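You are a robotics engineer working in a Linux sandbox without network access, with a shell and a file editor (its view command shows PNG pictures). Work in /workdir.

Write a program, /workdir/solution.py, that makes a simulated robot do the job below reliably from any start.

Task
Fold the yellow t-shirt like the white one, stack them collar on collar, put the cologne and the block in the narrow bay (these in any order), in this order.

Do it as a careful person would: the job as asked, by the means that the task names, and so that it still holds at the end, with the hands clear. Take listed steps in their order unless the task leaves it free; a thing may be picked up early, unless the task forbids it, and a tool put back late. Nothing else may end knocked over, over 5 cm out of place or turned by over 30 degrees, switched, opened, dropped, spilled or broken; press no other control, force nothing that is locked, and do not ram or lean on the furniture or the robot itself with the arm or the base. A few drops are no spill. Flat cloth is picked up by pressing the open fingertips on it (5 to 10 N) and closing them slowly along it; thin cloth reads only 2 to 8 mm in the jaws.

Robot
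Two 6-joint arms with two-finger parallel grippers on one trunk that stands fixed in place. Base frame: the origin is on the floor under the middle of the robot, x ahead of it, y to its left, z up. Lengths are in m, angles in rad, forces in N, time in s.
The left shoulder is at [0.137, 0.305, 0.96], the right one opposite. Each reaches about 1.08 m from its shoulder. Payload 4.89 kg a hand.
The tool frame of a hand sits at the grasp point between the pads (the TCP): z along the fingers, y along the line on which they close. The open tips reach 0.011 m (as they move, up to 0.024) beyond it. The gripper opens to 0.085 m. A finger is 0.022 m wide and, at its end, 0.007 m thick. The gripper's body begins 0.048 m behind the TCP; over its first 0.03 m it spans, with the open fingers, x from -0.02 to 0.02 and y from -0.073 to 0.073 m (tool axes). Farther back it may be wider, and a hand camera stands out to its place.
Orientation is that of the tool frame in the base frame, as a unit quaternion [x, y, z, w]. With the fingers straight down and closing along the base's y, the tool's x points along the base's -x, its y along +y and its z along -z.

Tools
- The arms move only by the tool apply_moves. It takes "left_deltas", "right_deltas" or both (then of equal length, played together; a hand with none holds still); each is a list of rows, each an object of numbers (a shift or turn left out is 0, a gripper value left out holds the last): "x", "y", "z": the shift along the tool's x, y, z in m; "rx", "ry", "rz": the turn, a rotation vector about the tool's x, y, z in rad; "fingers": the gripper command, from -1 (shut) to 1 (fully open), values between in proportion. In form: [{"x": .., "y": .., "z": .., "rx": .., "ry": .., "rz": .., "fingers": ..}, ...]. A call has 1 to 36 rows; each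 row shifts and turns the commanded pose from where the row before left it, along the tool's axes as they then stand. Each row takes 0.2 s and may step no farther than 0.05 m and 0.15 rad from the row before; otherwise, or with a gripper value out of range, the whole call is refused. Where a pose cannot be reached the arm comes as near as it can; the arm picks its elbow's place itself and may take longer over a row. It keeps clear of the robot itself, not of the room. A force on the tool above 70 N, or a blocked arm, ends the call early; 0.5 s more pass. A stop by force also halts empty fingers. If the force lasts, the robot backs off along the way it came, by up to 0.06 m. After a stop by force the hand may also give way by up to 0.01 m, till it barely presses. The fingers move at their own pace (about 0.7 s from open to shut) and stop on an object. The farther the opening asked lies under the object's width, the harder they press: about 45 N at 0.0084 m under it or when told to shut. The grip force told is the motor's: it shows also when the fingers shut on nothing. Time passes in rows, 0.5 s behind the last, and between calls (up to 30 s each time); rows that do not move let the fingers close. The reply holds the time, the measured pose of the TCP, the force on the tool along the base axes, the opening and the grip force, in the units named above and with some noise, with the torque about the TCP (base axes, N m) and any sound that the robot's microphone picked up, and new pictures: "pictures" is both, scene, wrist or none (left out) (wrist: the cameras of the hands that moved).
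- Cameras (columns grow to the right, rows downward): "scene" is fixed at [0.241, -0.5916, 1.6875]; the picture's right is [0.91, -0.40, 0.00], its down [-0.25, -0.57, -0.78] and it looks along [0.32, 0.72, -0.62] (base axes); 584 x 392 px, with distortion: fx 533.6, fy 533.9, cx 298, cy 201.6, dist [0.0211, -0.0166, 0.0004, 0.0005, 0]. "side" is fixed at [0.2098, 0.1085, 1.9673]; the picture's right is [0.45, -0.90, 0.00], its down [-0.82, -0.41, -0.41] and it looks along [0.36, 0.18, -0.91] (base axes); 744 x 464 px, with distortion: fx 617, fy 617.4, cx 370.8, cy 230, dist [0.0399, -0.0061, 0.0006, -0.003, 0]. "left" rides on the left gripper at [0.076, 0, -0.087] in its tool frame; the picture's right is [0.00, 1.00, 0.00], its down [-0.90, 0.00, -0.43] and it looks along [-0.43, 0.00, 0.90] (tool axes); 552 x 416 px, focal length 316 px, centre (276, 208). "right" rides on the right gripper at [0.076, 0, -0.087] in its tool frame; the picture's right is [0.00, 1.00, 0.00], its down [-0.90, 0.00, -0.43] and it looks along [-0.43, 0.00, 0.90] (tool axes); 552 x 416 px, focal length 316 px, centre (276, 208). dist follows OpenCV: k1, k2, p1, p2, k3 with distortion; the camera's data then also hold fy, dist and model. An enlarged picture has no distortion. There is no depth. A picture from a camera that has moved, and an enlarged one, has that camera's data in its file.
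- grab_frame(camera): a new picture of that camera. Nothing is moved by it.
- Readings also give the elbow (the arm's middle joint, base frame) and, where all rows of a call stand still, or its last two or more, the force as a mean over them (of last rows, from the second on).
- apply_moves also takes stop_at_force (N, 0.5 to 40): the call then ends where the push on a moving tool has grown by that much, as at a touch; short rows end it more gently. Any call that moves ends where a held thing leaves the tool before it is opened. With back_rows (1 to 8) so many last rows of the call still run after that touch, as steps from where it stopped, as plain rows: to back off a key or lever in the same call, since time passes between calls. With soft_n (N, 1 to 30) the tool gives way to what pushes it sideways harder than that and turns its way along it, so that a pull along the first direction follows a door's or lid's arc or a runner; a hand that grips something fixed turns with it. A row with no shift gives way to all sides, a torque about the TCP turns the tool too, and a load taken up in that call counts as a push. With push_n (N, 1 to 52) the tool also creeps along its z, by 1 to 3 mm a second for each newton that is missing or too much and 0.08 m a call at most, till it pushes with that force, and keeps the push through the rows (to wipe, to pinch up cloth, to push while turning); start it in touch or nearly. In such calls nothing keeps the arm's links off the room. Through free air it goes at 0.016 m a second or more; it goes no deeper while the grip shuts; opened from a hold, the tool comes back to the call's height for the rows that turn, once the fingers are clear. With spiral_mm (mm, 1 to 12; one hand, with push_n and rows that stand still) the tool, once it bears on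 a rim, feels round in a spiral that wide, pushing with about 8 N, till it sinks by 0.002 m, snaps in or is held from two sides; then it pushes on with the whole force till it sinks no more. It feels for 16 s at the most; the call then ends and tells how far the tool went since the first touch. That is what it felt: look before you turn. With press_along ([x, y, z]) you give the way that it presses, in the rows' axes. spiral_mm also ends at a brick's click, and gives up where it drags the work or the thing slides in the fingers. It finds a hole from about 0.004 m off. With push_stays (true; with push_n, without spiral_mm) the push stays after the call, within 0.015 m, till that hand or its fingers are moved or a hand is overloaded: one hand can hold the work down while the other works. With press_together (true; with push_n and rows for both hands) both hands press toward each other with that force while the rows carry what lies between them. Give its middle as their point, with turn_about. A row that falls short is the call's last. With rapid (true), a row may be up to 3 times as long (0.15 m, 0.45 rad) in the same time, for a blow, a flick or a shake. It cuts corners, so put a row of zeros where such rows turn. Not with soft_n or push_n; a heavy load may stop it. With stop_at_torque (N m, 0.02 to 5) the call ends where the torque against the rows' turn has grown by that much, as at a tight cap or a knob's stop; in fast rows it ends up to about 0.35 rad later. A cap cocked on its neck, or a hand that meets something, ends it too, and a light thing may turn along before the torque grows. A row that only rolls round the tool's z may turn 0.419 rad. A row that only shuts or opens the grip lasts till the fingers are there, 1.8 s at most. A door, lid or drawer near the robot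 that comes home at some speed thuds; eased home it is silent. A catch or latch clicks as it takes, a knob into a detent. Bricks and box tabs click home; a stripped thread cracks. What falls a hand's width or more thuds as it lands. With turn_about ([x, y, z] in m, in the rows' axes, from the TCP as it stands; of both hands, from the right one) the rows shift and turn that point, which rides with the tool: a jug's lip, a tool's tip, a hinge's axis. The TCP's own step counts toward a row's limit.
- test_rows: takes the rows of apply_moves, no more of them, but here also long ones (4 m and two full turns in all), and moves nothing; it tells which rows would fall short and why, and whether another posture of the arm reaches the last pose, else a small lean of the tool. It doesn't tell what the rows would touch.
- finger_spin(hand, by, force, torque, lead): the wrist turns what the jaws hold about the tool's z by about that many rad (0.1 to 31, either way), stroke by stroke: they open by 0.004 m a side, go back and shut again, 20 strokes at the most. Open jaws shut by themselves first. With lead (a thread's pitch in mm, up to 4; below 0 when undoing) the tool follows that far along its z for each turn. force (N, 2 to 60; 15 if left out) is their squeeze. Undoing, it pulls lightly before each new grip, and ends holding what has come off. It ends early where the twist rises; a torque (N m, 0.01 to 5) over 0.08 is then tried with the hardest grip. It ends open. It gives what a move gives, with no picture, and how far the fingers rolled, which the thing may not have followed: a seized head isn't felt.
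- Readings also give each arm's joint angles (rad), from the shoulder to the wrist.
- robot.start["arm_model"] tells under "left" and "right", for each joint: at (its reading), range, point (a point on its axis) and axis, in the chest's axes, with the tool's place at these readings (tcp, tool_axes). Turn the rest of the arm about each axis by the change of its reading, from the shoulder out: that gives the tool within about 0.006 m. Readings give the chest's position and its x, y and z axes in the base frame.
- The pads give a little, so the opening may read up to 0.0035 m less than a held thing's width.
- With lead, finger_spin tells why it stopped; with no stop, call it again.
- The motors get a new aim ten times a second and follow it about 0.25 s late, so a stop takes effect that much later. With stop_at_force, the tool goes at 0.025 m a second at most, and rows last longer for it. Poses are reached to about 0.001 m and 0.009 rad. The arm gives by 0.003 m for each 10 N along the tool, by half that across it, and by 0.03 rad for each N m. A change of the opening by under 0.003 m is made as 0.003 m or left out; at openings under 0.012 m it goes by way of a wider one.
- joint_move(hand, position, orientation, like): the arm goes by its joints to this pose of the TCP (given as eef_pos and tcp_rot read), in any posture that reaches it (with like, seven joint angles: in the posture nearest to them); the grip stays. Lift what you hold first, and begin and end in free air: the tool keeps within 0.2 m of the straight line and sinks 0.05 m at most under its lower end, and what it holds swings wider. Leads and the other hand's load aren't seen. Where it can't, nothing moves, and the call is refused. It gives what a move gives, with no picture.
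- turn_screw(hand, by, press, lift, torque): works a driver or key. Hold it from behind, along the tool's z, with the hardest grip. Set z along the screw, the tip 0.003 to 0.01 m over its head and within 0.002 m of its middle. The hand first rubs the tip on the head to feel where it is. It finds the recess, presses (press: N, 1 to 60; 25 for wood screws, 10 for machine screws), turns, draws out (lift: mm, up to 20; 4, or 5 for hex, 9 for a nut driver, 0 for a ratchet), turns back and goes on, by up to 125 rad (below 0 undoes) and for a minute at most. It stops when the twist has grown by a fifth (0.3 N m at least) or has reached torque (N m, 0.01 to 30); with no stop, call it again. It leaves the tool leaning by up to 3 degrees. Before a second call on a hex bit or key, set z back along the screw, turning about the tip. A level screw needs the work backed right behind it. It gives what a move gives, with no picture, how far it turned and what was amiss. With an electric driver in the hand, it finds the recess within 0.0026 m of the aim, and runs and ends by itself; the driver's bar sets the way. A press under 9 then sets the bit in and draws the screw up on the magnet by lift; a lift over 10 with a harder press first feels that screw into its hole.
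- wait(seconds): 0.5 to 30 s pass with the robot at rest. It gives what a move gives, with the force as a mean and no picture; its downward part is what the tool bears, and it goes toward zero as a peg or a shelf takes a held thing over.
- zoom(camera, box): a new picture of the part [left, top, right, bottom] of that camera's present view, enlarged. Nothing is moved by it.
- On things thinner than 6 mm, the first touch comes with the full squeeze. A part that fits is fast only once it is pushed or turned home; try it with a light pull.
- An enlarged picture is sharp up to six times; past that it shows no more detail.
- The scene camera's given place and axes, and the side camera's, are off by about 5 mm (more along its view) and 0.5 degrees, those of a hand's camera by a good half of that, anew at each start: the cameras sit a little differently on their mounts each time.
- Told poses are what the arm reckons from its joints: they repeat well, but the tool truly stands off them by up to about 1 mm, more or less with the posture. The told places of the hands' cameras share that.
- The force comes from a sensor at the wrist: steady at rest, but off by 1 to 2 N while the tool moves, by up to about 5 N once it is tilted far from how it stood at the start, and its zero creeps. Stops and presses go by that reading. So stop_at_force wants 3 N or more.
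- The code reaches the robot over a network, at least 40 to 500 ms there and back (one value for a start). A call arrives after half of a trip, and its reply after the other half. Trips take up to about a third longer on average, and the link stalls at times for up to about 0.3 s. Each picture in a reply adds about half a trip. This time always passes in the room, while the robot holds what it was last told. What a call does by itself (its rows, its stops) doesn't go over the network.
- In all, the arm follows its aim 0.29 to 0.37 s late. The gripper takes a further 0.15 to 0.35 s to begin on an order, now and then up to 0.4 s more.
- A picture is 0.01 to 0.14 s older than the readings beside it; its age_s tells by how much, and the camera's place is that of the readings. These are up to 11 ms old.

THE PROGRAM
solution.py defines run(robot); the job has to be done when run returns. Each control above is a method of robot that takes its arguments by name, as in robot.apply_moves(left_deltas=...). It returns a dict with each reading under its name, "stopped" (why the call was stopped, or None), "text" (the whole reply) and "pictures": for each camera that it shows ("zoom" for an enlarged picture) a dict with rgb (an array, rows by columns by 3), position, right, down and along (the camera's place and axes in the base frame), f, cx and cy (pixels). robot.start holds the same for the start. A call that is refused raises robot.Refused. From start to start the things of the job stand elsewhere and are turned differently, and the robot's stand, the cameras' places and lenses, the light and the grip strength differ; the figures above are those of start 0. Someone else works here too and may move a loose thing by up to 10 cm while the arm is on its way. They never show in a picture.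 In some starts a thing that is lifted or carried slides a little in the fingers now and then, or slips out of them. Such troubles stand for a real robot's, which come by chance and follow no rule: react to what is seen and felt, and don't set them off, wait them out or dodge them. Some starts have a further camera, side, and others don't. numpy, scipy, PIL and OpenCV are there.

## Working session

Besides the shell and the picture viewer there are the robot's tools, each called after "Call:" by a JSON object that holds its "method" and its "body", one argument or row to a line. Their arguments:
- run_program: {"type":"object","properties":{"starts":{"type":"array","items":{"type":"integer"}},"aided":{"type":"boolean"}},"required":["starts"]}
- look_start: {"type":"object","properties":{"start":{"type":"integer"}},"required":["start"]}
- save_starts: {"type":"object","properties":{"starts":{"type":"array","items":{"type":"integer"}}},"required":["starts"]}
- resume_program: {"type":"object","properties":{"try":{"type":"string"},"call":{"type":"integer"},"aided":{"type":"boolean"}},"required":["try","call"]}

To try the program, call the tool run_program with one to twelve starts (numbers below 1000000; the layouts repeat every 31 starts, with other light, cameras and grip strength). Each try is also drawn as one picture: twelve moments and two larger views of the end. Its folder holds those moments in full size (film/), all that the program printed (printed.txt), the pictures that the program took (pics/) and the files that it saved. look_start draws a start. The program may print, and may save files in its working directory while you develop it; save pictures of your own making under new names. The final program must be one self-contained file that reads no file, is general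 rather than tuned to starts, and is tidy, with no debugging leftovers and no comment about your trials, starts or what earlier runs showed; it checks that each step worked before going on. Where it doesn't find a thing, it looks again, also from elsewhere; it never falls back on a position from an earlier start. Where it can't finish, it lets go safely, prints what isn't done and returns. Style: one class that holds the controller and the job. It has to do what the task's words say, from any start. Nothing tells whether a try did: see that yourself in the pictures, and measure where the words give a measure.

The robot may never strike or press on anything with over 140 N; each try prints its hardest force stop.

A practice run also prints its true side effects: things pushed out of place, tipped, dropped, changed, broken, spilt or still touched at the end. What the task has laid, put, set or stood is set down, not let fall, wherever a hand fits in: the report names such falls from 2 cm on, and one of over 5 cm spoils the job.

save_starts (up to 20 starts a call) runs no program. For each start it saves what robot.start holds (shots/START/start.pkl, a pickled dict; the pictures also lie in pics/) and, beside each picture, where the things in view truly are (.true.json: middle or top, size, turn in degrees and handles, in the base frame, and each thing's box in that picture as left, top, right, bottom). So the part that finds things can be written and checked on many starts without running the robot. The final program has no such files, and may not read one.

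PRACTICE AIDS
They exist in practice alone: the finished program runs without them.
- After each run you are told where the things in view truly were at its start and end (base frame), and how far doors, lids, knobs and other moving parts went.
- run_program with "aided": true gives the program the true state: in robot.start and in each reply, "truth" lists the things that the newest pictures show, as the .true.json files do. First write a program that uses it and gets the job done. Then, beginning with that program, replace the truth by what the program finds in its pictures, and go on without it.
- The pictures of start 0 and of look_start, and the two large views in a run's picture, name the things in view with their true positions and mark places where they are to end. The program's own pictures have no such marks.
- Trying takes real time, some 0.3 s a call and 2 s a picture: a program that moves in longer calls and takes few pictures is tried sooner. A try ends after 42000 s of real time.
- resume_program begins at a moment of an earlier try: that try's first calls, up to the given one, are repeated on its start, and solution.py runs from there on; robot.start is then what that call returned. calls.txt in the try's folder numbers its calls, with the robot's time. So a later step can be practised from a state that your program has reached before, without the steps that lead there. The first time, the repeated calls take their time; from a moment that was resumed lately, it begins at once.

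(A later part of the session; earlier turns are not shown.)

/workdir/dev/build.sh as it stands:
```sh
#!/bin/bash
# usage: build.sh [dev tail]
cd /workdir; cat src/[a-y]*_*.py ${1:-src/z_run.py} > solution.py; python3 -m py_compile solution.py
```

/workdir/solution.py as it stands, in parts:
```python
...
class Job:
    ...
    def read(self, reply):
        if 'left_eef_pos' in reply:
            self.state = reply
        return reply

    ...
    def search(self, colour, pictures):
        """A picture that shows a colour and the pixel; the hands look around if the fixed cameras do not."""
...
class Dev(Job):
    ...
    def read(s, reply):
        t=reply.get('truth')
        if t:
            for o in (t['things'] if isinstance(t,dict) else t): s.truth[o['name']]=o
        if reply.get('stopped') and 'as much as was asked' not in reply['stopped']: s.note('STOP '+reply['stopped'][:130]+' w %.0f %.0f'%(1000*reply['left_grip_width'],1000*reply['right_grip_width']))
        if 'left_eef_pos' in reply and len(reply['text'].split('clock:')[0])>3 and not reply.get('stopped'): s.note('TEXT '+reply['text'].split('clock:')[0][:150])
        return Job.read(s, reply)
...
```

```bash
cd /workdir && cat src/e_open.py src/f_fold.py src/g_job.py src/z_run.py
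```

```text
    # ---------------------------------------------------------------- opening the shirt out

    def pinch_pair(self, places, directions, strictness, turns=(0.0, 0.0), openings=(2 * PLEAT,) * 2):
        """(cost, poses) for pinching at the left and at the right hand's place; no poses if that cannot be done."""
        poses, costs = {}, {}
        for hand, place, across, turn, opening in 2 * list(zip(HANDS, places, directions, turns, openings)):
            others = {other: pose for other, pose in poses.items() if other != hand and np.isfinite(costs[other])}
            costs[hand], poses[hand] = self.pinch_pose(hand, place, across, opening, strictness, turn, others)
        cost = sum(min(costs[hand], 3 + 10 * max(self.distance(hand, place) - 1.0, 0)) for hand, place in zip(HANDS, places))
        uncrossed = unit(places[0] - places[1]) @ self.baseline
        good = np.isfinite(sum(costs.values())) and self.arm_gap(poses) > -0.005 and uncrossed > -0.3
        return cost - 1.5 * uncrossed + 100 * (uncrossed <= -0.3) + 2 * (not good), poses if good else None

    def share_out(self, places, directions, strictness=0.3):
        """Which hand takes which of two places: (place for each hand, pose for each hand or None if out of reach)."""
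        (_, poses), order = min(((self.pinch_pair(places[::order], directions[::order], strictness), order) for order in (1, -1)),
                                key=lambda plan: plan[0][0])
        return dict(zip(HANDS, places[::order])), poses

    def hang_by(self, view, places, directions, hold, lead, strictness=0.3):
        """Hang the shirt by two places and lay it down with the part that now lies toward 'lead' in front.

        If the places are out of reach the shirt is pulled nearer instead. False if neither can be done.
        """
        mine, poses = self.share_out(places, directions, strictness)
        if poses is None:
            return self.bring_within_reach(view, mine)
        self.note('hanging the shirt by its ' + hold['name'])
        self.holds.append(hold['name'])
        self.pulls = self.preparations = 0
        self.spread(poses, hold, 1 if left_of(lead) @ (mine['left'] - mine['right']) > 0 else -1)
        return True

    def shake_out(self, view):
        """Hang the shirt by two promising corners, others than last time; if that keeps failing, by one alone."""
        failures = len(list(itertools.takewhile('corners'.__eq__, self.holds[::-1])))
        corners, merits = self.rated_corners(view, failures)
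        pairs = [(merits[i] + merits[k] + 3 * min(apart, 0.3), i, k) for i, k in itertools.combinations(range(len(corners)), 2)
                 for apart in [length(corners[i]['place'] - corners[k]['place'])] if apart > 0.125 and failures < 3]
        flip = not (view['face_up'] and view['mask'].sum() * MAP_STEP ** 2 > 0.06)
        for _, *pair in sorted(pairs, reverse=True)[:6]:
            places, edges = zip(*((corners[i]['place'], corners[i]['edge']) for i in pair))
            if self.hang_by(view, places, edges, CORNER_HOLD, (np.mean(places, 0) - self.shirt_at) * (-1 if flip else 1)):
                return
        self.holds.append('one corner')
        self.draw_out(view)

    def edge_grip(self, view, point, inset=0.013):
        """A place just inside the outline next to a point, and the outline's direction there."""
        i = length(view['outline'] - point).argmin()
        return view['outline'][i] + inset * view['inward'][i], left_of(view['inward'][i])

    def shoulder_grip(self, view, fit, side):
        """A place on a shoulder, as far out as the cloth lies smooth, and the edge's direction there."""
        creases, options = view['grid'][view['shade'] > 0.22], []
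        for across in np.linspace(0.15, 0.09, 5):
            point = fit['origin'] + [np.interp(across, PATTERN[6:3:-1, 1], PATTERN[6:3:-1, 0]), side * across] @ fit['axes']
            place, edge = self.edge_grip(view, point)
            rough = min((length(creases - place) < 0.025).sum(), 150)
            options.append((rough / 3000 + 0.4 * (0.15 - across) + 0.5 * length(place - point), place, edge))
        return min(options, key=lambda option: option[0])[1:]

    def hang_by_shoulders(self, view, fit):
        """Hang the shirt by its shoulders and lay it down on its back."""
        places, edges = zip(*(self.shoulder_grip(view, fit, side) for side in (1, -1)))
        span = length(places[0] - places[1])
        along = np.interp(span / 2, PATTERN[6:3:-1, 1], PATTERN[6:3:-1, 0])
        hold = dict(SHOULDER_HOLD, span=span - 0.005, hang=along - 0.005, half=(PATTERN[1:7] - [along - 0.012, 0])[::-1])
        return self.hang_by(view, places, edges, hold, fit['axes'][0] * (1 if view['face_up'] else -1))

    def hang_by_hem(self, view, fit):
        """Hang the shirt by its hem, which lets the shoulders fall open, and lay it down on its back."""
        places, edges = zip(*(self.edge_grip(view, fit['origin'] + across * fit['axes'][1]) for across in (0.127, -0.127)))
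        return self.hang_by(view, places, edges, HEM_HOLD, fit['axes'][0] * (-1 if view['face_up'] else 1))

    def worst(self, **faults):
        name = max(faults, key=faults.get)
        self.note('the shirt is %s; its worst fault (%s) is %.1f times the allowance' % (self.shape, name, faults[name]))
        return faults[name]

    def flat_flaw(self, view, fit):
        """The worst fault of the spread shirt, as a multiple of what may be left when it is folded."""
        if view['print'] is None or fit['score'] < 0.33:
            return np.inf
        return self.worst(top=self.shortfall(view, fit, 'collar', 'shoulder') / 0.028, sides=self.shortfall(view, fit, 'side') / 0.012,
                          hem=self.shortfall(view, fit, 'hem') / 0.024, chest=self.creased(view, fit, (0.19, 0.355), 0.09) / 3.0,
                          waist=self.creased(view, fit, (0.03, 0.2), 0.13, 0.22) / 7.5)

    def open_further(self, view, fit):
        """Hang the shirt by shoulders and hem in turn where these lie in place, else by two corners."""
        usable = dict(shoulders=fit['score'] > 0.21 and self.shortfall(view, fit, 'collar', 'shoulder') < 0.07,
                      hem=fit['score'] > 0.26 and min(fit['in_place']['hem', side] for side in (1, -1)) >= 0.6)
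        choices = ('hem', 'shoulders') if view['face_up'] and self.holds[-1:] == ['shoulders'] else ('shoulders', 'hem')
        for hold in choices:
            hang = self.hang_by_hem if hold == 'hem' else self.hang_by_shoulders
            if usable[hold] and self.holds[-2:] != [hold] * 2 and hang(view, fit):
                return
        self.shake_out(view)

    # ---------------------------------------------------------------- folding

    def fold_in_half(self, view, fit):
        """Lift the shirt at both ends of its middle line and lay it down with the lower half underneath; false if out of reach."""
        inside = self.in_shirt(fit, view['outline'])
        across = inside[abs(inside[:, 0] - HALFWAY) < 0.006, 1]
        places = [(HALFWAY, min(across.max(), 0.155) - 0.016), (HALFWAY, max(across.min(), -0.155) + 0.016)]
        return self.hang_by(view, fit['origin'] + places @ fit['axes'], [fit['axes'][0]] * 2, HALF_HOLD, -fit['axes'][0], strictness=1.0)

    def halved_flaw(self, view, fit):
        """The worst fault of the halved shirt, as a multiple of what may be left when it is stacked."""
        if view['print'] is None or fit['score'] < 0.3:
            return np.inf
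        along, across = self.in_shirt(fit, view['outline']).T
        fold, short = along[(along < 0.3) & (abs(across) < 0.11)], self.shortfall(view, fit, 'collar', 'shoulder')
        return self.worst(length=abs(np.ptp(along[abs(across) < 0.11]) - self.pile['size'][0]) / 0.025, fold=np.ptp(fold) / 0.025,
                          top=short / 0.03, hem=(0.013 - short) / 0.012, chest=self.creased(view, fit, (0.25, 0.355), 0.085) / 1.3,
                          shoulders=self.creased(view, fit, (0.25, 0.4), 0.13, 0.25) / 7.0)

    @staticmethod
    def lay_points(pile, order, across):
        """Places over a pile for the left and the right hand; with order 1 the left one holds the collar end."""
        return [pile['centre'] + (grip + 0.009 - pile['size'][0] / 2) * pile['along'] + across * left_of(pile['along'])
                for grip in SIDE_GRIPS[::order]]

    def stacking_slack(self, pile, order):
        """How much reach the arms have to spare when they lay the shirt on a pile (or on each of many)."""
        limits = [0.1 * (order * pile['along'] @ self.baseline + 0.3)]
        stations = [[at_height(point, self.z + 0.07) for point in self.lay_points(pile, order, across)] for across in (-CREASE, CREASE)]
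        for points in stations:
            for hand, point in zip(HANDS, points):
                limits += [1.02 - self.distance(hand, point), self.distance(hand, point) - 0.33,
                           self.table['size'][1] - 0.08 - self.on_table(point[..., :2])[..., 1]]
        slack = np.atleast_1d(np.min(limits, 0))
        near = slack > -0.02
        for points in stations if near.any() else ():
            gap = self.likely_gap({hand: point.reshape(-1, 3)[near] for hand, point in zip(HANDS, points)})
            slack[near] = np.minimum(slack[near], gap + 0.01)
        return slack

    def stacking_places(self, order, clear=True):
        """(costs, centres, turns) of the tray's moves after which both hands reach all of the white shirt, least first."""
        centres, turns = self.tray_places(clear)
        slack = self.stacking_slack(self.with_tray(self.pile, centres, turns), order)
        costs = length(centres - self.tray['centre']) + 0.15 * abs(turns) + 6 * np.maximum(0.02 - slack, 0)
        costs[1:] += 0.1
        best = [i for i in np.argsort(costs) if slack[i] > -0.02]
        return costs[best], centres[best], turns[best]

    def stacking_stands(self):
        """For each order of the hands, the place that the tray takes by its least move, with that move's cost and turn."""
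        stands = {}
        for order in (1, -1):
            costs, centres, turns = self.stacking_places(order, False)
            if len(costs):
                stands[order] = dict(self.with_tray(self.tray, centres[0], turns[0]), cost=costs[0], turn=turns[0])
        return stands

    def stacking_limits(self, pairs, cover, collar, stands):
        """How well the hands reach a side of the halved shirt, and how much room that leaves for the tray."""
        limits = [np.full(len(cover), -0.1)]
        for order, tray in stands.items():
            reach = np.min([np.maximum(*(self.distance(hand, place) for hand, place in zip(HANDS, pair[::order]))) for pair in pairs], 0)
            limits.append(np.minimum(np.minimum(HALF_HOLD['reach'] - reach, self.outside(tray, cover).min(1) - 0.01),
                                     0.1 * (order * collar @ self.baseline + 0.1)) - 0.04 * tray['cost'])
        return [np.max(limits, 0)]

    def plan_stack(self, fit):
        """Which side to lift, with which hand at the collar end, and where the tray has to stand for it."""
        plans = []
        for order in (1, -1):
            costs, centres, turns = self.stacking_places(order)
            for cost, centre, turn in zip(costs[:1500], centres, turns):
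                slide = (centre, turn) if turn or length(centre - self.tray['centre']) else None
                if slide and not self.tray_grip(*slide):
                    continue
                ends = self.lay_points(self.with_tray(self.pile, centre, turn), order, 0.0)
                for side in (1, -1):
                    places = fit['origin'] + [(HALFWAY + grip, side * CREASE) for grip in SIDE_GRIPS[::order]] @ fit['axes']
                    twists = [self.line_of(*ends) - self.line_of(*places) + self.bearing(hand, place) - self.bearing(hand, end)
                              for hand, place, end in zip(HANDS, places, ends)]
                    effort, poses = self.pinch_pair(places, [fit['axes'][1]] * 2, 1.0, twists, SIDE_OPENINGS[::order])
                    plans.append(dict(cost=3 * cost + effort + 10 * (poses is None), order=order, side=side, slide=slide,
                                      places=dict(zip(HANDS, places)), poses=poses))
                break
        return min(plans, key=lambda plan: plan['cost'], default=None)

    def stack(self, view, fit):
        """Take the next step toward stacking the halved shirt: clear the way, place shirt and tray, or lay it on."""
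        self.find_tray(self.tray['centre'])
        plan = self.plan_stack(fit)
        with self.without_things():
            free = self.plan_stack(fit)
        self.preparations += 1
        if free is None or self.preparations > 6:
            self.shake_out(view)
        elif plan is None or plan['cost'] > free['cost'] + 3:
            stand = free['slide'] or (self.tray['centre'], 0.0)
            self.park_things([(self.swept_by_tray(*stand), 0.07), (self.shirt_outline[::4], 0.0)])
        elif plan['poses'] is None:
            if not self.bring_within_reach(view, plan['places'], 0.96):
                self.shake_out(view)
        elif plan['slide']:
            self.tray_drawn = True
            self.slide_tray(self.with_tray(self.tray, *plan['slide']), plan['slide'][1])
        else:
            self.fold_onto_pile(plan)

    def fold_onto_pile(self, plan):
        """Hang the halved shirt by one side's fold line and lay it on the white one, out and back, so that both
        sides end underneath."""
        self.note('folding the sides under and laying the shirt on the white one')
        middle, line, span = self.take_hold(plan['poses'], 0.003)
        collar = HANDS[::plan['order']][0]
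        for extra in (0.004, 0.008):
            if self.width(collar) < ALL_LAYERS:
                self.note('pinching again, since the lower half seems to have been missed')
                wider = self.shifted(plan['poses'][collar], opening=SIDE_OPENINGS[0] + extra)
                self.release([collar], SIDE_OPENINGS[0], TRAY_HEIGHT)
                if not self.pinch({collar: wider}, 0.004, clearance=0.0):
                    raise Slipped
        way = plan['side'] * left_of(self.pile['along'])

        def over_pile(across, height):
            ends = self.lay_points(self.pile, plan['order'], plan['side'] * across)
            return self.between(sum(ends) / 2, self.line_of(*ends), span, PILE_HEIGHT + height)

        top = PILE_HEIGHT + SIDE_LAY[0][1] + 0.02
        self.play(self.raised(0.03), self.between(middle, line, span, top), speed=0.15)
        self.play(*self.swing(middle, line, span, self.lay_points(self.pile, plan['order'], plan['side'] * SIDE_LAY[0][0]), top), speed=0.15)
        self.shirt_at, self.shape = self.pile['centre'], 'folded'
        self.play(*(over_pile(*step) for step in SIDE_LAY[:-1]), self.trailing(over_pile(*SIDE_LAY[-1]), way), speed=0.1)
        self.slip_off(HANDS, way, 0.02)
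        self.pat_down(way)

    def pat_down(self, way):
        """Settle the folds with light touches, beginning at the side that was laid last."""
        for along, across in PATS:
            place = self.pile['centre'] + along * self.pile['along'] + across * way
            hand, pose = self.best_pinch(place, self.pile['along'], opening=0.025, level=TRAY_HEIGHT + 0.006)
            if hand and self.travel({hand: self.shifted(pose, z=self.z + 0.095)}, 0.11):
                self.touch_down(hand, 0.07, 4.0)
                self.move({hand: [self.shifted(self.now(hand), z=self.z + 0.11)]})

    def swing(self, middle, line, span, goals, height):
        """Stages that take a hold across to the two hands' goals."""
        return [self.between(middle + part * (sum(goals) / 2 - middle), line + part * (self.line_of(*goals) - line), span, height)
                for part in np.linspace(0, 1, 7)[1:]]

    def stack_flaw(self, view):
        """The worst fault of the shirt on the pile, as a multiple of what a neat stack may have."""
        if view['print'] is None:
            return np.inf
        places, half = self.within(self.pile, view['outline']), self.pile['size'] / 2
        low, high = places.min(0), places.max(0)
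        middle, sun = (low + high) / 2, self.within(self.pile, view['print'])
        jutting = []
        for k, sign in itertools.product((0, 1), (1, -1)):
            out = sign * (places[:, k] - middle[k])
            rim = out[(out > 0) & (abs(places[:, 1 - k] - middle[1 - k]) < 0.75 * half[1 - k])]
            jutting.append(out.max() - np.percentile(rim, 60) - 0.012 * (k == 0 and sign == 1))
        fit = dict(origin=view['print'] - PRINT[0] * self.pile['along'], axes=np.array([self.pile['along'], left_of(self.pile['along'])]))
        return self.worst(edges=abs(np.array([high - half, low + half])).max() / 0.022, size=abs(high - low - 2 * half).max() / 0.022,
                          jutting=max(jutting) / 0.014, middle=abs(sun[1] - middle[1]) / 0.022,
                          collar=abs(high[0] - sun[0] - PATTERN[:, 0].max() + PRINT[0]) / 0.022,
                          chest=self.creased(view, fit, (0.235, 0.355), 0.07) / 1.5)

    # ---------------------------------------------------------------- the job

    def in_tray(self, view):
        """Whether part of the shirt lies in the tray."""
        return (self.outside(self.tray, view['grid'][view['mask']]) < -0.01).mean() > 0.12

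    def handle_shirt(self, view):
        """Do whatever brings the shirt, as it lies now, one step nearer to the stack."""
        patience = 1 + 0.15 * max(len(self.holds) - 3, 0)
        if self.shape == 'halved':
            fit = self.fit_pattern(view, 'halved')
            if self.halved_flaw(view, fit) <= 1 + 0.5 * self.moves / MOST_MOVES:
                self.stack(view, fit)
            else:
                self.holds = []
                self.shake_out(view)
        else:
            fit = self.fit_pattern(view)
            ready = self.flat_flaw(view, fit) <= patience and self.holds[-2:] != ['middle'] * 2
            if not (ready and self.fold_in_half(view, fit)):
                self.open_further(view, fit)

    def fold_and_stack(self):
        """Work on the shirt until it lies neatly on the white one; true if it does."""
        self.see_shirt()
        self.make_room()
        self.clear_work_area()
        for self.moves in range(MOST_MOVES + 1):
            view = self.see_shirt()
            try:
                if self.in_tray(view) or self.shape == 'folded':
                    with contextlib.suppress(Failed):     # the shirt may hide too much of the tray
                        self.find_tray(self.tray['centre'], covered=True)
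                    flaw = self.stack_flaw(view) if self.shape == 'folded' else np.inf
                    if flaw <= 1 or self.moves > MOST_MOVES - (10 if flaw > 1.3 else 24):
                        return flaw <= 1.12
                    self.draw_out(view)
                    self.holds = []
                elif self.moves == MOST_MOVES:
                    break
                elif self.notice_things(view['picture']):
                    self.clear_work_area()
                elif self.shape == 'flat' and self.tray_drawn:
                    self.tray_drawn = False
                    self.return_tray(self.tray_aside, False)
                else:
                    self.handle_shirt(view)
            except Slipped:
                self.note('the hold on the shirt was lost')
                self.put_down()
        return False

    def attempt(self, step):
        """Do a step and return what it returns; if it cannot be finished, let go safely."""
        try:
            return step()
        except (Failed, self.robot.Refused) as problem:
            self.note('giving up: %s' % problem)
            with contextlib.suppress(Failed, self.robot.Refused):
                self.put_down()
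            return False

    def run(self):
        """Do the job step by step and tell what is left undone."""
        stacked, restored, placed = False, True, []
        if self.attempt(self.survey):
            stacked = self.attempt(self.fold_and_stack)
            restored = self.attempt(lambda: self.return_tray(self.tray_home, self.outside(self.tray, self.shirt_at) < 0))
            if self.shape == 'folded':
                placed = self.attempt(self.fill_bay) or []
        self.attempt(lambda: self.go_home(HANDS))
        left = ['fold the yellow t-shirt neatly and stack it on the white one'] * (not stacked)
        left += ['put the tray back in its place'] * (not restored)
        left += ['put the %s into the bay' % name for name in THINGS if name not in placed]
        self.note('not done: ' + '; '.join(left) if left else 'the job is done')


def run(robot):
    Job(robot).run()
```

```bash
cd /workdir && ls runs | tail -14; ls runs/028_start156 | head -20; grep -h -i "halved" runs/028_*/printed.txt | head -80
```

```text
027_start146
027_start151
028_start131
028_start135
028_start139
028_start156
028_start158
028_start159
028_start163
028_start165
028_start169
028_start171
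028_start173
028_start179
calls.txt
film
film.png
log.txt
pics
printed.txt
see01.pkl
see02.pkl
see03.pkl
see04.pkl
see05.pkl
see06.pkl
see07.pkl
see08.pkl
see09.pkl
see10.pkl
see11.pkl
see12.pkl
see13.pkl
see14.pkl
```

```bash
cd /workdir && cat src/c_things.py
```

```text
    # ---------------------------------------------------------------- survey

    def survey(self):
        """Find the table, its height, the tray and the loose things; true once all are found."""
        pictures = [self.prepare(picture, camera) for camera, picture in self.state['pictures'].items()]
        heap = self.unproject(*self.search('yellow', pictures), self.z + 0.025)
        tray = self.unproject(*self.search('teal', pictures), self.z + 0.015)
        close = self.look(heap)
        pixel = self.blob(close, 'yellow')
        if pixel is None:
            raise Failed('the yellow t-shirt is not where it seemed to be')
        self.shirt_at = self.unproject(close, pixel, self.z + 0.025)
        pictures += [close, self.look(tray, 0.45), self.snap('scene')]
        self.fit_table(pictures, self.shirt_at)
        close, over_tray = map(self.balanced, pictures[-3:-1])
        self.fit_tray(over_tray, tray)
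        self.feel_table([close, over_tray])
        self.find_tray(tray, over_tray)
        far_end = self.shirt_at + 0.25 * unit(self.shirt_at - self.tray['centre'])
        pictures.append(self.look(far_end, 0.5))
        self.fit_table(pictures, self.shirt_at)
        self.tray_home = self.tray_aside = self.tray
        for name in THINGS:
            self.find_thing(name, [pictures[-1], close])
        return True

    def search(self, colour, pictures):
        """A picture that shows a colour and the pixel; the hands look around if the fixed cameras do not."""
        for picture in pictures:
            if picture.get('dist') is not None and self.blob(picture, colour) is not None:
                return picture, self.blob(picture, colour)
        for bearing in (0.0, 0.5, -0.5):
            for hand in HANDS:
                picture = self.look(self.arms[hand]['base'][:2] + 0.75 * heading(bearing), 0.5, hand)
                if self.blob(picture, colour) is not None:
                    return picture, self.blob(picture, colour)
        raise Failed('nothing %s in sight' % colour)

    def feel_table(self, pictures):
        """Take the table's height by touching a bare place of it."""
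        grid = self.grid(self.shirt_at, 1.2, 0.005)
        bare = np.zeros(grid.shape[:2], bool)
        for picture in pictures:
            rgb, valid = self.rectify(picture, grid, self.z)
            plain = np.ptp(rgb, axis=-1) < 0.2 * rgb.max(-1)
            bare |= morph(valid & plain & (self.table_margin(grid) > 0), cv2.MORPH_ERODE, 8)
        room = ndimage.distance_transform_edt(bare) * 0.005 + 0.04
        if self.tray:
            room = np.minimum(room, self.outside(self.tray, grid))
        reach = np.minimum(*(self.distance(hand, grid) for hand in HANDS))
        worth = np.where(bare & (self.on_table(grid)[..., 1] < self.table['size'][1] - 0.2), np.minimum(room, 0.12), -1)
        spot = grid[np.unravel_index((worth - np.maximum(reach - 0.85, 0) - 0.01 * reach).argmax(), worth.shape)]
        hand = self.nearer_hand(spot)
        above = self.pose(hand, at_height(spot, self.z + 0.12), self.bearing(hand, spot), opening=0.0)
        self.travel({hand: self.within_reach(hand, above)})
        if not self.touch_down(hand, 0.24):
            raise Failed('the table was not felt')
        self.z = self.now(hand)[2] + 0.0003 * self.state[hand + '_force'][2]
        self.note('the table is %.3f m high' % self.z)

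    def find_tray(self, near, picture=None, covered=False):
        """Measure tray, bay and white shirt, looking again from other places until a picture shows them well."""
        for height, shift in ((0.45, 0.0), (0.52, 0.0), (0.5, 0.08), (0.5, -0.08), (0.42, 0.0)):
            picture = picture or self.look(near + shift * self.table['axes'][1], height)
            if self.fit_tray(picture, near) and (covered or self.fit_pile(picture)):
                return picture
            near, picture = self.tray['centre'] if self.tray else near, None
        raise Failed('the tray with the white t-shirt was not found')

    def find_thing(self, name, pictures=()):
        """Locate the block or the cologne, looking along all of the table if need be."""
        places = [self.things[name]['place']] if name in self.things else []
        places += [self.table['corner'] + self.table['size'] * [u, v] @ self.table['axes']
                   for v in (0.35, 0.7) for u in (0.6, 0.85, 0.35, 0.1)]
        pictures = list(pictures)
        while pictures or places:
            thing = self.fit_thing(name, pictures.pop(0) if pictures else self.look(places.pop(0), 0.45))
            if thing and thing['lying']:
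                thing = self.fit_thing(name, self.look(thing['place'], 0.3))
            if thing:
                self.things[name] = thing
                return
        raise Failed('the %s was not found' % name)

    def notice_things(self, picture):
        """Look again for a loose thing that a picture shows in a new place; true if there was one."""
        moved = False
        for name, known in self.things.items():
            thing = self.fit_thing(name, picture)
            if thing and thing['quality'] > 0.75 and length(thing['place'] - known['place']) > 0.03:
                self.note('the %s has been moved' % name)
                self.find_thing(name, [picture])
                moved = True
        return moved

    # ---------------------------------------------------------------- the cologne and the block

    @staticmethod
    def bulk(name, thing):
        """Radius and height of the room that a loose thing takes."""
        if thing['lying']:
            return 0.055, 2 * BOTTLE_RADIUS + 0.015
        return 0.028, BLOCK_SIDE if name == 'block' else BOTTLE_HEIGHT

    def clearance(self, poses, ignore=None):
        """Least distance of fingers, knuckles and camera from the tray and the loose things.

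        A hand that goes for one of these, which is then ignored, may reach into the tray between its walls and the shirts.
        """
        tcp, turn = self.frame(poses)
        finger = [(0.011, 0.008, 0.022), (0.011, 0.012, 0.005), (0.011, 0.016, -0.012), (0.02, 0.034, -0.05)]
        jaws = np.array([[edge * x, side * y, z] for side in (-1, 1) for edge in np.linspace(-1, 1, 4) for x, y, z in finger])
        jaws = jaws + poses[..., 6, None, None] / 2 * np.sign(jaws) * [0, 1, 0]
        rest = [[0, 0, TIP], [0.045, 0, -0.15], [0.045, 0, -0.22]] + [CAMERA + [0.02, y, 0.015] for y in (-0.025, 0.025)]
        points = np.concatenate([jaws, np.broadcast_to(rest, jaws.shape[:-2] + (len(rest), 3))], -2)
        points = tcp[..., None, :] + np.einsum('...ij,...kj->...ki', turn, points)
        places, height = points[..., :2], points[..., 2] - self.z
        beside, gaps = self.outside(self.tray, places), []
        if ignore:
            beside = np.minimum(abs(beside + 0.002), abs(self.outside(self.bay, places) - 0.002)) - 0.002
            gaps.append(np.maximum(self.outside(self.pile, places), height - STACK_HEIGHT))
        gaps.append(np.maximum(beside, height - TRAY_HEIGHT))
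        for name, thing in self.things.items():
            if name != ignore:
                offsets, axis = places - thing['place'], heading(thing['yaw']) * thing['lying']
                offsets -= np.clip(offsets @ axis, -0.035, 0.035)[..., None] * axis
                gaps.append(np.maximum(length(offsets) - 0.028, height - self.bulk(name, thing)[1]))
        return np.min(gaps, axis=(0, -1))

    def upright_poses(self, hand, place, z, yaws, tilts, opening):
        """All combinations of yaws and tilts at one place."""
        middle = self.neutral(hand, place)
        yaws, tilts = np.meshgrid(middle + wrap(np.asarray(yaws) - middle), tilts, indexing='ij')
        poses = np.zeros(yaws.shape + (7,))
        poses[..., :3], poses[..., 3], poses[..., 6] = at_height(place, z), yaws, opening
        poses[..., 4:6] = tilts[..., None] * heading(yaws)
        return poses

    def from_shirt(self, places):
        """Distance of places from the yellow shirt, negative within it."""
        sides = spatial.ConvexHull(self.shirt_outline).equations
        return (places @ sides[:, :2].T + sides[:, 2]).max(-1)

    def ways_to_take(self, name, purpose):
        """Ways to grip a thing and to set it down: yaws, tilts and fingertip height for each of the two."""
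        thing, tilts = self.things[name], np.arange(-1.0, 0.66, 0.05)
        any_yaw = angle_of(self.tray['along']) + np.radians(np.arange(0, 360, 10))
        if name == 'block':
            return [((thing['yaw'] + np.arange(4) * np.pi / 2, tilts, 0.013), (any_yaw, tilts, 0.013))]
        if not thing['lying']:
            return [((any_yaw, tilts, 0.03), (any_yaw, tilts, 0.03))]
        leans, ends = np.arange(0.5, 1.06, 0.05), ((1, thing['yaw'] + np.pi), (-1, thing['yaw']))
        if purpose == 'upright':
            return [(([yaw], sign * leans, 0.012), (any_yaw, sign * (leans - np.pi / 2), BOTTLE_MIDDLE)) for sign, yaw in ends]
        return [(([yaw], tilts, 0.008), (any_yaw, tilts, 0.008)) for _, yaw in ends if purpose == 'aside']

    def plan_carry(self, name, goal, purpose='aside', hands=HANDS):
        """The cheapest grip and set-down for taking a thing 'aside', into the 'bay' or 'upright'; None if there is none."""
        size, in_bay = BLOCK_SIDE if name == 'block' else 2 * BOTTLE_RADIUS, purpose == 'bay'

        def costs(hand, poses):
            room = self.clearance(poses, name)
            good = self.feasible(hand, poses) & self.feasible(hand, poses + 0.06 * np.eye(7)[2]) & (room > 0.002)
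            good[good] = self.passes_idle(hand, poses[good])
            cost = 0.08 * abs(poses[..., 3] - self.neutral(hand, poses)) + 0.5 * length(poses[..., 4:6])
            return np.where(good, cost + 25 * np.maximum(0.025 - room, 0), np.inf)

        plans = []
        for hand in hands:
            for (yaws, tilts, z), (end_yaws, end_tilts, end_z) in self.ways_to_take(name, purpose):
                grips = self.upright_poses(hand, self.things[name]['place'], self.z + z, yaws, tilts, size + 0.024)
                downs = self.upright_poses(hand, goal, self.z + end_z + in_bay * TRAY_FLOOR, end_yaws, end_tilts, size + 0.012)
                tips = grips[..., None, :2] + left_of(heading(grips[..., None, 3])) * (size / 2 + 0.018) * [[1], [-1]]
                pick = costs(hand, grips) + 25 * np.clip(0.025 - self.from_shirt(tips).min(-1), 0, 0.03)
                askew = in_bay * abs(heading(downs[..., 3]) @ self.bay['along'])
                put = costs(hand, downs) + np.where(askew < 0.55, askew, np.inf)
                total = pick[:, None] + put + 0.05 * abs(grips[:, None, :, 3] - downs[..., 3])
                for i, k, tilt in zip(*np.unravel_index(np.argsort(total, axis=None)[:120:4], total.shape)):
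                    grip, down = grips[i, tilt], downs[k, tilt]
                    if np.isfinite(total[i, k, tilt]) and self.feasible(hand, self.carried(grip, down, 12) + 0.02 * np.eye(7)[2], -0.5).all():
                        plans.append(dict(cost=total[i, k, tilt], hand=hand, size=size, grip=grip, down=down))
                        break
        return min(plans, key=lambda plan: plan['cost'], default=None)

    @staticmethod
    def carried(grip, down, count):
        """Poses between a grip and a set-down; the tilt stays one about the jaws' line."""
        poses = np.linspace(grip, down, count)
        poses[:, 4:6] = np.linspace(*(pose[4:6] @ heading(pose[3]) for pose in (grip, down)), count)[:, None] * heading(poses[:, 3])
        return poses

    def approach(self, name, goal, purpose):
        """Bring a hand over a thing and see that the thing is still there; the plan for carrying it, or None."""
        for _ in range(3):
            plan, before = self.plan_carry(name, goal, purpose), self.things[name]
            if plan is None:
                break
            hand = plan['hand']
            above = self.within_reach(hand, self.shifted(plan['grip'], z=self.z + self.bulk(name, before)[1] + 0.045, opening=OPEN))
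            if not self.travel({hand: above}):
                break
            thing = self.fit_thing(name, self.snap(hand))
            if thing and thing['lying'] == before['lying'] and length(thing['place'] - before['place']) < 0.02:
                self.things[name] = before if thing['lying'] else thing
                return self.plan_carry(name, goal, purpose, [hand]) or plan
            self.find_thing(name)
            if self.things[name]['lying'] != before['lying']:
                break
            if length(self.things[name]['place'] - before['place']) < 0.01 and self.travel({hand: above}):
                return self.plan_carry(name, goal, purpose, [hand])
        return None

    def carry(self, name, goal, purpose='aside'):
        """Pick up the block or the cologne, set it down at the goal and see where it has come to be."""
        plan = self.approach(name, goal, purpose)
        if plan is None:
            return
        hand, grip, size = plan['hand'], plan['grip'], plan['size']
        shut = size - 0.012

        def held():
            return size - 0.006 < self.width(hand) < size + 0.005

        self.move({hand: [self.within_reach(hand, self.shifted(grip, z=self.now(hand)[2] - 0.015))]})
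        if not self.move({hand: [self.shifted(grip, [0, 0, 0.05]), grip]}, stop_at_force=9):
            self.move({hand: [self.shifted(grip, opening=shut)]}, rest=4)
            way = [self.shifted(pose, opening=shut) for pose in self.carry_route(name, plan, purpose)]
            if held() and not self.move({hand: way}, speed=0.11) and held():
                self.move({hand: [self.shifted(plan['down'], [0, 0, -0.016], opening=shut)]}, speed=0.05, stop_at_force=4)
            elif held():
                self.touch_down(hand, 0.12, 4.0)
            self.things[name]['place'] = self.now(hand)[:2]
        self.let_go(hand, size + 0.012)
        self.find_thing(name)

    def rise_over(self, name, places):
        """How high a carried thing has to be at places: just off the bare table, higher over what lies on it."""
        extra = 0.03 * self.things[name]['lying']
        rise = np.where(self.outside(self.tray, places) < 0.06 + extra, TRAY_HEIGHT + 0.014, 0.013)
        rise[np.minimum(self.from_shirt(places), self.outside(self.pile, places)) < 0.027 + extra] = 0.1
        for other, thing in self.things.items():
            if other != name:
                radius, top = self.bulk(other, thing)
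                rise = np.where(length(places - thing['place']) < radius + 0.05 + extra, np.maximum(rise, top + 0.02), rise)
        return rise

    def carry_route(self, name, plan, purpose):
        """Poses for a carried thing along a short way that keeps low and off the table's edges."""
        hand, grip, down = plan['hand'], plan['grip'], plan['down']
        bends = self.grid((grip[:2] + down[:2]) / 2, 0.901, 0.06).reshape(-1, 1, 2)
        parts = np.linspace(0, 1, 14)[:, None]
        ways = np.concatenate([grip[:2] + parts * (bends - grip[:2]), bends + parts[1:] * (down[:2] - bends)], 1)
        steps, reach, deep = length(np.diff(ways, axis=1)), self.distance(hand, ways), self.on_table(ways)[..., 1]
        risk = 1 + 40 * self.rise_over(name, ways) + 60 * np.maximum(0.11 - self.table_margin(ways), 0)
        risk += 300 * np.maximum(np.maximum(reach - max(*reach[0, [0, -1]], 0.9), min(*reach[0, [0, -1]], 0.4) - reach), 0)
        risk += 300 * np.maximum(deep - max(*deep[0, [0, -1]], self.table['size'][1] - 0.15), 0)
        best = (steps * risk[:, 1:]).sum(1).argmin()
        run = np.append(0, np.cumsum(steps[best]))
        poses = self.carried(grip, down, int(run[-1] / 0.02) + 6)
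        poses[:, :2] = np.column_stack([np.interp(np.linspace(0, run[-1], len(poses)), run, ways[best, :, k]) for k in (0, 1)])
        rise = ndimage.maximum_filter1d(self.rise_over(name, poses[:, :2]), 3) + 0.01 * (purpose == 'upright')
        poses[:, 2] = max(grip[2], down[2] - 0.002) + rise
        return [*poses, self.shifted(down, [0, 0, 0.015])]

    def let_go(self, hand, opening):
        """Open the jaws, then lift the hand clear."""
        pose = self.shifted(self.now(hand), opening=max(opening, self.width(hand)))
        self.move({hand: [pose]}, rest=3)
        self.move({hand: [self.shifted(pose, [0, 0, 0.04]), self.within_reach(hand, self.shifted(pose, z=self.z + 0.15))]})

    def free_spots(self, name):
        """Bare places of the table to which a hand can take a thing, their room, and their distance from a hand that reaches the bay."""
        thing = self.things[name]
        spots = self.grid(self.table['corner'] + self.table['size'] / 2 @ self.table['axes'], 1.4, 0.02).reshape(-1, 2)
        room = np.min([self.table_margin(spots) + 0.01, self.from_shirt(spots) - 0.015]
                      + [self.outside(tray, spots) for tray in (self.tray, self.tray_home, self.tray_aside)]
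                      + [length(spots - known['place']) - 0.055 for other, known in self.things.items() if other != name], 0)

        def reach_with(place, most):
            hands = {self.nearer_hand(place), *(hand for hand in HANDS if self.distance(hand, place) < most)}
            return np.min([self.distance(hand, spots) for hand in hands], 0)

        good = (room > 0.055 + 0.015 * thing['lying']) & (abs(reach_with(thing['place'], 1.04) - 0.66) < 0.31)
        return spots[good], room[good], reach_with(self.tray_home['centre'], 1.0)[good]

    def carry_to_best(self, name, spots, worth, purpose='aside'):
        """Take a thing to the worthiest spot that can be reached, easily if possible; false if there is none."""
        tried = []
        for spot in spots[np.argsort(-worth)[:120:3]]:
            plan = self.plan_carry(name, spot, purpose)
            if plan:
                tried.append((plan['cost'] + 0.02 * len(tried), len(tried), spot))
                if plan['cost'] < 2.0:
                    break
        if tried:
            self.note('moving the %s aside' % name if purpose == 'aside' else 'standing the %s up' % name)
            self.carry(name, min(tried)[2], purpose)
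        return bool(tried)

    def park(self, name, busy):
        """Put a thing far from busy places, unless it is there already."""
        for attempt in range(4):
            thing, (spots, _, reach) = self.things[name], self.free_spots(name)
            if not len(spots):
                return
            room = np.minimum(self.room_from(busy, spots), 0.2)
            worth = room - 0.06 * length(spots - thing['place']) - 0.04 * (reach > 0.97)
            worth -= 0.6 * (name == 'cologne') * np.maximum(0.1 - self.table_margin(spots), 0)
            enough = self.room_from(busy, thing['place'][None])[0] > min(0.15, room[worth.argmax()] - 0.025 - 0.02 * attempt)
            if enough and length(spots - thing['place']).min() < 0.03 or not self.carry_to_best(name, spots, worth):
                return

    @staticmethod
    def room_from(busy, places):
        """Distance of places from busy ones; each group of those comes with an allowance."""
        return np.min([length(places[:, None] - points).min(1) + allowance for points, allowance in busy], 0)

    def park_things(self, busy):
        for name in sorted(self.things, key=lambda name: -length(self.things[name]['place'] - self.shirt_at)):
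            self.park(name, busy)

    def clear_work_area(self):
        """Move the cologne and the block to where neither the shirt, the hands nor the tray will touch them."""
        busy = [(self.shirt_outline[::4], 0.0), (np.linspace(self.shirt_at, self.pile['centre'], 6), 0.0)]
        with self.without_things():
            for hold, side in ((SHOULDER_HOLD, 1), (SHOULDER_HOLD, -1), (HALF_HOLD, None)):
                plan = self.plan_lay(hold, side)
                busy += [(plan['cover'], 0.0)] + [(point + back * unit(self.arms[hand]['base'][:2] - point), 0.0)
                                                  for back in (0.1, 0.2) for hand in HANDS for point in [np.array(plan[hand])]]
            stands = self.stacking_stands()
        if stands:
            stand = stands[max(stands, key=lambda order: -order * plan['along'] @ self.baseline)]
            busy.append((self.swept_by_tray(stand['centre'], stand['turn']), 0.07))
        self.park_things(busy)

    @contextlib.contextmanager
    def without_things(self):
        """Plan as if the cologne and the block were not there."""
        known, self.things = self.things, {}
        try:
            yield
        finally:
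            self.things = known

    def in_bay(self, name):
        return self.outside(self.bay, self.things[name]['place']) < -0.012

    def put_in_bay(self, name):
        """Stand the cologne or the block in the bay, by way of an easier place if need be."""
        self.find_thing(name)
        for _ in range(8):
            thing = self.things[name]
            if self.in_bay(name) and not thing['lying']:
                break
            self.find_tray(self.tray['centre'], covered=True)
            goals = self.bay['centre'] + np.array([0.05, -0.05, 0.07, -0.07, 0.03, -0.03])[:, None] * self.bay['along']
            for other in set(self.things) - {name}:
                goals = goals[length(goals - self.things[other]['place']) > self.bulk(other, self.things[other])[0] + 0.05]
            plans = [(plan['cost'] + 0.02 * i, i) for i, goal in enumerate(goals) for plan in [self.plan_carry(name, goal, 'bay')] if plan]
            spots, room, reach = self.free_spots(name)
            worth = (np.minimum(np.minimum(room, self.table['size'][1] - 0.11 - self.on_table(spots)[:, 1]), 0.16)
                     - 0.3 * abs(reach - 0.66) - 0.1 * length(spots - thing['place']) - (reach > 0.97))
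            if plans:
                self.note('putting the %s into the bay' % name)
                self.carry(name, goals[min(plans)[1]], 'bay')
            elif not (thing['lying'] and self.carry_to_best(name, spots, worth, 'upright') or self.carry_to_best(name, spots, worth)):
                break

    def fill_bay(self):
        """Put both things into the bay, look at them once more and mend what is amiss; the things that are in it."""
        for name in 2 * THINGS:
            with contextlib.suppress(Failed):
                self.put_in_bay(name)
        return [name for name in THINGS if self.in_bay(name)]
```

```bash
cd /workdir && cat src/ca_tray.py
```

```text
    # ---------------------------------------------------------------- sliding the tray

    def with_tray(self, box, centre, turn):
        """Where a box that rides on the tray lies once the tray has this centre and is turned by this much."""
        along, offset = heading(angle_of(self.tray['along']) + turn), self.within(self.tray, box['centre'])
        return dict(box, centre=centre + offset[..., :1] * along + offset[..., 1:] * left_of(along),
                    along=heading(angle_of(box['along']) + turn))

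    @staticmethod
    def corners_of(box):
        along = box['along'][..., None, :]
        signs = np.array([[1, 1], [1, -1], [-1, -1], [-1, 1]]) * box['size'] / 2
        return box['centre'][..., None, :] + signs[:, :1] * along + signs[:, 1:] * left_of(along)

    def stands_safely(self, tray):
        """Whether the tray keeps off the wall and juts out only a little over the table's other edges."""
        corners = self.corners_of(tray)
        return ((self.table_margin(corners).min(-1) > -0.06) & (self.table_margin(tray['centre']) > 0.09)
                & (self.on_table(corners)[..., 1].max(-1) < self.table['size'][1] - 0.02))

    def tray_places(self, clear=True):
        """Centres and turns with which the tray can stand on the table, beginning with its present place."""
        grid, obstacles = self.grid(self.tray['centre'], 1.3, 0.02).reshape(-1, 2), self.obstacles()[::2]
        centres, turns = [self.tray['centre']], [0.0]
        for turn in np.radians(np.arange(-165, 180, 15)):
            tray = self.with_tray(self.tray, grid, turn)
            good = grid[self.stands_safely(tray)]
            if clear:
                good = good[(abs(self.within(dict(tray, centre=good[:, None]), obstacles)) - tray['size'] / 2).max(-1).min(1) > 0.012]
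            centres += list(good)
            turns += [turn] * len(good)
        return np.array(centres), np.array(turns)

    def obstacles(self):
        """Points round the things that lie on the table."""
        rings = [thing['place'] + (self.bulk(name, thing)[0] + 0.007) * heading(np.arange(12) * np.pi / 6)
                 for name, thing in self.things.items()]
        shirt = [] if self.outside(self.tray, self.shirt_at) < 0 else [self.shirt_outline]
        return np.concatenate(rings + shirt + [[(9.0, 9.0)]])

    def tray_way(self, centre, turn):
        """The tray at places along its way to a new one."""
        parts = np.linspace(0, 1, 3 + int(length(centre - self.tray['centre']) / 0.04 + abs(turn) / 0.08))
        return self.with_tray(self.tray, self.tray['centre'] + parts[:, None] * (centre - self.tray['centre']), parts * turn)

    def swept_by_tray(self, centre, turn):
        corners = self.corners_of(self.tray_way(centre, turn))
        return np.linspace(corners, np.roll(corners, 1, -2), 8).reshape(-1, 2)

    def tray_grip(self, centre, turn):
        """(hand, poses) for sliding the tray by a wall of its bay; None if no hand can or something is in the way."""
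        way, obstacles = self.tray_way(centre, turn), self.obstacles()
        least = min(self.outside(self.tray, obstacles).min(), 0.015) - 0.003
        if self.table_margin(way['centre']).min() < 0.06 or any(
                self.outside(dict(way, centre=c, along=a), obstacles).min() < least for c, a in zip(way['centre'], way['along'])):
            return None
        if self.on_table(self.corners_of(way))[1:-1, :, 1].max() > self.table['size'][1] - 0.005:
            return None
        end, side = way['size'] / 2 - 0.002
        walls = [(-end, across, np.pi / 2) for across in (0.0, 0.06, -0.06)] + [(0.04 - end, across, 0.0) for across in (side, -side)]
        turned = np.linspace(0, turn, len(way['centre']))
        for tilt in (0.0, 0.3, -0.3, 0.5, -0.5):
            options = []
            for (along, across, angle), hand, flip in itertools.product(walls, HANDS, (0.0, np.pi)):
                wall = at_height(way['centre'] + along * way['along'] + across * left_of(way['along']), self.z + 0.016)
                yaws = self.pose(hand, wall[0], angle_of(way['along'][0]) + angle + flip)[3] + turned
                poses = np.column_stack([wall, yaws, tilt * heading(yaws), 0 * yaws])
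                ends = poses[[0, -1]] + [0, 0, 0.04, 0, 0, 0, 0.036]
                if (self.feasible(hand, np.vstack([poses, ends + 0.04 * np.eye(7)[2]])).all()
                        and self.passes_idle(hand, poses).all() and self.clearance(ends, 'tray').min() > 0.003):
                    cost = abs(self.distance(hand, wall) - 0.6).max() + 0.05 * abs(yaws - self.neutral(hand, wall)).max() + abs(across)
                    options.append((cost, len(options), hand, poses))
            if options:
                return min(options)[2:]
        return None

    def slide_tray(self, goal, turn=None, covered=False):
        """Take the tray by a wall and slide it to where the goal box lies; true if it is seen there afterwards."""
        for attempt in range(4):
            self.find_tray(self.tray['centre'], covered=covered)
            turn = turn or 0.0
            turn += wrap(angle_of(goal['along']) - angle_of(self.tray['along']) - turn)
            if length(self.tray['centre'] - goal['centre']) < 0.015 and abs(turn) < 0.1:
                return True
            grip = self.tray_grip(goal['centre'], turn)
            if grip is None or attempt == 3:
                break
            self.note('sliding the tray')
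            hand, poses = grip
            start = self.shifted(poses[0], opening=0.036)
            if self.travel({hand: self.shifted(start, [0, 0, 0.04])}) and not self.move({hand: [start]}, stop_at_force=9):
                self.move({hand: [poses[0]]}, rest=3)
                self.move({hand: poses[1:]}, speed=0.1)
                self.ride_with_tray(goal['centre'], turn, covered)
                turn = 0.0
            self.let_go(hand, 0.036)
        return False

    def ride_with_tray(self, centre, turn, covered):
        """Reckon the places of the tray and of all that lies in it after a move."""
        if covered:
            self.shirt_outline = self.with_tray(dict(self.tray, centre=self.shirt_outline), centre, turn)['centre']
            self.shirt_at = self.shirt_outline.mean(0)
        self.tray, self.pile, self.bay = (self.with_tray(box, centre, turn) for box in (self.tray, self.pile, self.bay))

    def return_tray(self, goal, covered):
        """Slide the tray back to an earlier place, first moving aside what stands in its way; true if it is there."""
        if length(self.tray['centre'] - goal['centre']) < 0.01 and self.tray['along'] @ goal['along'] > 0.998:
            return True
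        if self.slide_tray(goal, covered=covered):
            return True
        turn = wrap(angle_of(goal['along']) - angle_of(self.tray['along']))
        self.park_things([(self.swept_by_tray(goal['centre'], turn), 0.08)])
        return self.slide_tray(goal, covered=covered)

    def make_room(self):
        """Slide the tray to its end of the table if it stands where both hands need to work."""
        def slack():
            with self.without_things():
                return min(self.plan_lay(hold, side)['slack'] for hold, side in ((SHOULDER_HOLD, 1), (SHOULDER_HOLD, -1), (HALF_HOLD, None)))

        before, tray = slack(), self.tray
        if before >= 0:
            return
        along, deep = self.on_table(tray['centre'])
        inset = tray['size'][1] / 2 - 0.025
        along = inset if along < self.table['size'][0] / 2 else self.table['size'][0] - inset
        centre = self.table['corner'] + np.array([along, max(deep, tray['size'][0] / 2)]) @ self.table['axes']
        goal = self.with_tray(tray, centre, wrap(2 * (angle_of(self.table['axes'][1]) - angle_of(tray['along']))) / 2)
        self.tray = goal
        after, self.tray = slack(), tray
        if after > before + 0.01 and self.slide_tray(goal):
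            self.tray_aside = self.tray
```

```bash
cd /workdir && for s in 156 158 169 171; do echo == $s; grep -i "halved" runs/028_start$s/log.txt | cut -c1-220; done; tail -3 runs/028_start169/calls.txt; wc -l runs/028_*/calls.txt
```

```text
== 156
  303|2164   fit halved 0.48 P
  303|2164   halved: length 1.02 fold 0.07 top 1.06 hem -1.55 chest 0.00 shoulders 0.09
  587|5109   fit halved 0.48 P
  587|5109   halved: length 0.52 fold 0.10 top 0.16 hem 0.68 chest 0.11 shoulders 1.26
  867|7417   fit halved 0.39 u
 1007|8374   fit halved 0.45 P
 1007|8374   halved: length 0.78 fold 0.09 top 0.70 hem -0.67 chest 0.26 shoulders 0.01
 1039|8402   fit halved 0.45 P
 1039|8402   halved: length 0.80 fold 0.08 top 0.69 hem -0.65 chest 0.22 shoulders 0.02
== 158
  215|1486   fit halved 0.61 P
  215|1486   halved: length 0.08 fold 0.20 top 0.36 hem 0.18 chest 0.00 shoulders 0.01
  249|1523   fit halved 0.61 P
  249|1523   halved: length 0.01 fold 0.17 top 0.36 hem 0.19 chest 0.00 shoulders 0.03
  579|4862   fit halved 0.46 P
  579|4862   halved: length 0.28 fold 0.05 top -0.10 hem 1.33 chest 0.00 shoulders 0.30
  746|6350   fit halved 0.38 P
  746|6350   halved: length 0.17 fold 0.15 top -0.12 hem 1.38 chest 0.00 shoulders 0.08
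  926|7698   fit halved 0.53 P
  926|7698   halved: length 0.59 fold 0.18 top 0.34 hem 0.24 chest 0.32 shoulders 0.36
  954|7723   fit halved 0.53 P
  954|7723   halved: length 0.60 fold 0.14 top 0.32 hem 0.28 chest 0.18 shoulders 0.40
== 169
  259|1799   fit halved 0.74 P
  259|1799   halved: length 0.04 fold 0.19 top 0.25 hem 0.46 chest 0.00 shoulders 0.00
  287|1827   fit halved 0.74 P
  287|1827   halved: length 0.06 fold 0.19 top 0.24 hem 0.48 chest 0.00 shoulders 0.00
  782|6403   fit halved 0.38 P
  782|6403   halved: length 0.18 fold 0.17 top -0.22 hem 1.62 chest 2.32 shoulders 0.31
 1014|7853   fit halved 0.42 P
 1014|7853   halved: length 0.43 fold 0.07 top -0.10 hem 1.33 chest 0.00 shoulders 0.07
 1244|9080   fit halved 0.32 P
 1244|9080   halved: length 0.09 fold 0.10 top -0.38 hem 2.04 chest 0.00 shoulders 0.11
 1447|10279   fit halved 0.44 P
 1447|10279   halved: length 0.10 fold 0.29 top -0.22 hem 1.64 chest 0.00 shoulders 0.03
 1744|11987   fit halved 0.39 P
 1744|11987   halved: length 0.55 fold 0.09 top -0.00 hem 1.09 chest 0.00 shoulders 0.23
 1773|12011   fit halved 0.38 P
 1773|12011   halved: length 0.56 fold 0.08 top -0.04 hem 1.19 chest 0.00 shoulders 0.25
== 171
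  293|2267   fit halved 0.60 P
  293|2267   halved: length 0.37 fold 0.06 top 0.27 hem 0.40 chest 0.00 shoulders 0.08
  334|2303   fit halved 0.59 P
  334|2303   halved: length 0.42 fold 0.09 top 0.28 hem 0.39 chest 0.00 shoulders 0.04
  825|6970   fit halved 0.48 P
  825|6970   halved: length 0.40 fold 0.25 top 0.58 hem -0.37 chest 1.59 shoulders 0.67
  956|8010   fit halved 0.51 P
  956|8010   halved: length 0.57 fold 0.06 top 0.09 hem 0.86 chest 0.00 shoulders 0.04
  993|8040   fit halved 0.50 P
  993|8040   halved: length 0.55 fold 0.06 top 0.09 hem 0.86 chest 0.00 shoulders 0.02
668 1950.7 s apply_moves
669 1951.0 s grab_frame
670 1953.0 s apply_moves
   391 runs/028_start131/calls.txt
   414 runs/028_start135/calls.txt
   360 runs/028_start139/calls.txt
   406 runs/028_start156/calls.txt
   426 runs/028_start158/calls.txt
   263 runs/028_start159/calls.txt
   300 runs/028_start163/calls.txt
   367 runs/028_start165/calls.txt
   670 runs/028_start169/calls.txt
   427 runs/028_start171/calls.txt
   395 runs/028_start173/calls.txt
   344 runs/028_start179/calls.txt
  4763 total
```

```bash
cd /workdir && cp -r src src_v25 && dev/build.sh && python3 - <<'EOF'
import ast,re
src=open('solution.py').read()
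t=ast.parse(src)
names=[n.name for n in ast.walk(t) if isinstance(n,(ast.FunctionDef,ast.ClassDef))]
for n in t.body:
    if isinstance(n,ast.Assign):
        for x in ast.walk(n.targets[0]):
            if isinstance(x,ast.Name): names.append(x.id)
    if isinstance(n,(ast.Import,ast.ImportFrom)):
        names+= [a.asname or a.name for a in n.names]
for n in names:
    c=len(re.findall(r'\b'+n+r'\b',src))
    if c<2: print('unused',n)
# attributes assigned but never read
st=set();ld=set()
for n in ast.walk(t):
    if isinstance(n,ast.Attribute) and isinstance(n.value,ast.Name) and n.value.id=='self':
        (st if isinstance(n.ctx,ast.Store) else ld).add(n.attr)
print('never read',st-ld)
meth={n.name for c in t.body if isinstance(c,ast.ClassDef) for n in c.body if isinstance(n,ast.FunctionDef)}
print('undefined',ld-st-meth)
# unused locals / args
for f in ast.walk(t):
    if isinstance(f,ast.FunctionDef):
        s={x.id for x in ast.walk(f) if isinstance(x,ast.Name) and isinstance(x.ctx,ast.Store)}|{a.arg for a in f.args.args}
        l={x.id for x in ast.walk(f) if isinstance(x,ast.Name) and isinstance(x.ctx,ast.Load)}
        u=s-l-{'_','self'}
        if u: print(f.name,u)
print([l for l in src.splitlines() if re.search(r'open\(|pickle|truth|imwrite|start [0-9]|debug',l)])
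print(max(map(len,src.splitlines())), len(src.splitlines()))
EOF
grep -n "^class \|^def " solution.py; md5sum solution.py; cp solution.py final_v2.py
```

```text
unused __init__
never read set()
undefined set()
[]
143 2125
65:class Failed(Exception):
69:class Slipped(Exception):
73:def unit(v):
78:def heading(angle):
82:def angle_of(v):
86:def left_of(v):
90:def wrap(angle):
94:def length(v):
98:def at_height(xy, z):
103:def other_than(hand):
107:def disc(radius):
111:def morph(mask, operation, radius):
115:def largest(mask):
120:class Job:
2124:def run(robot):
d7173d0a7461e82040131ebe50133451  solution.py
```

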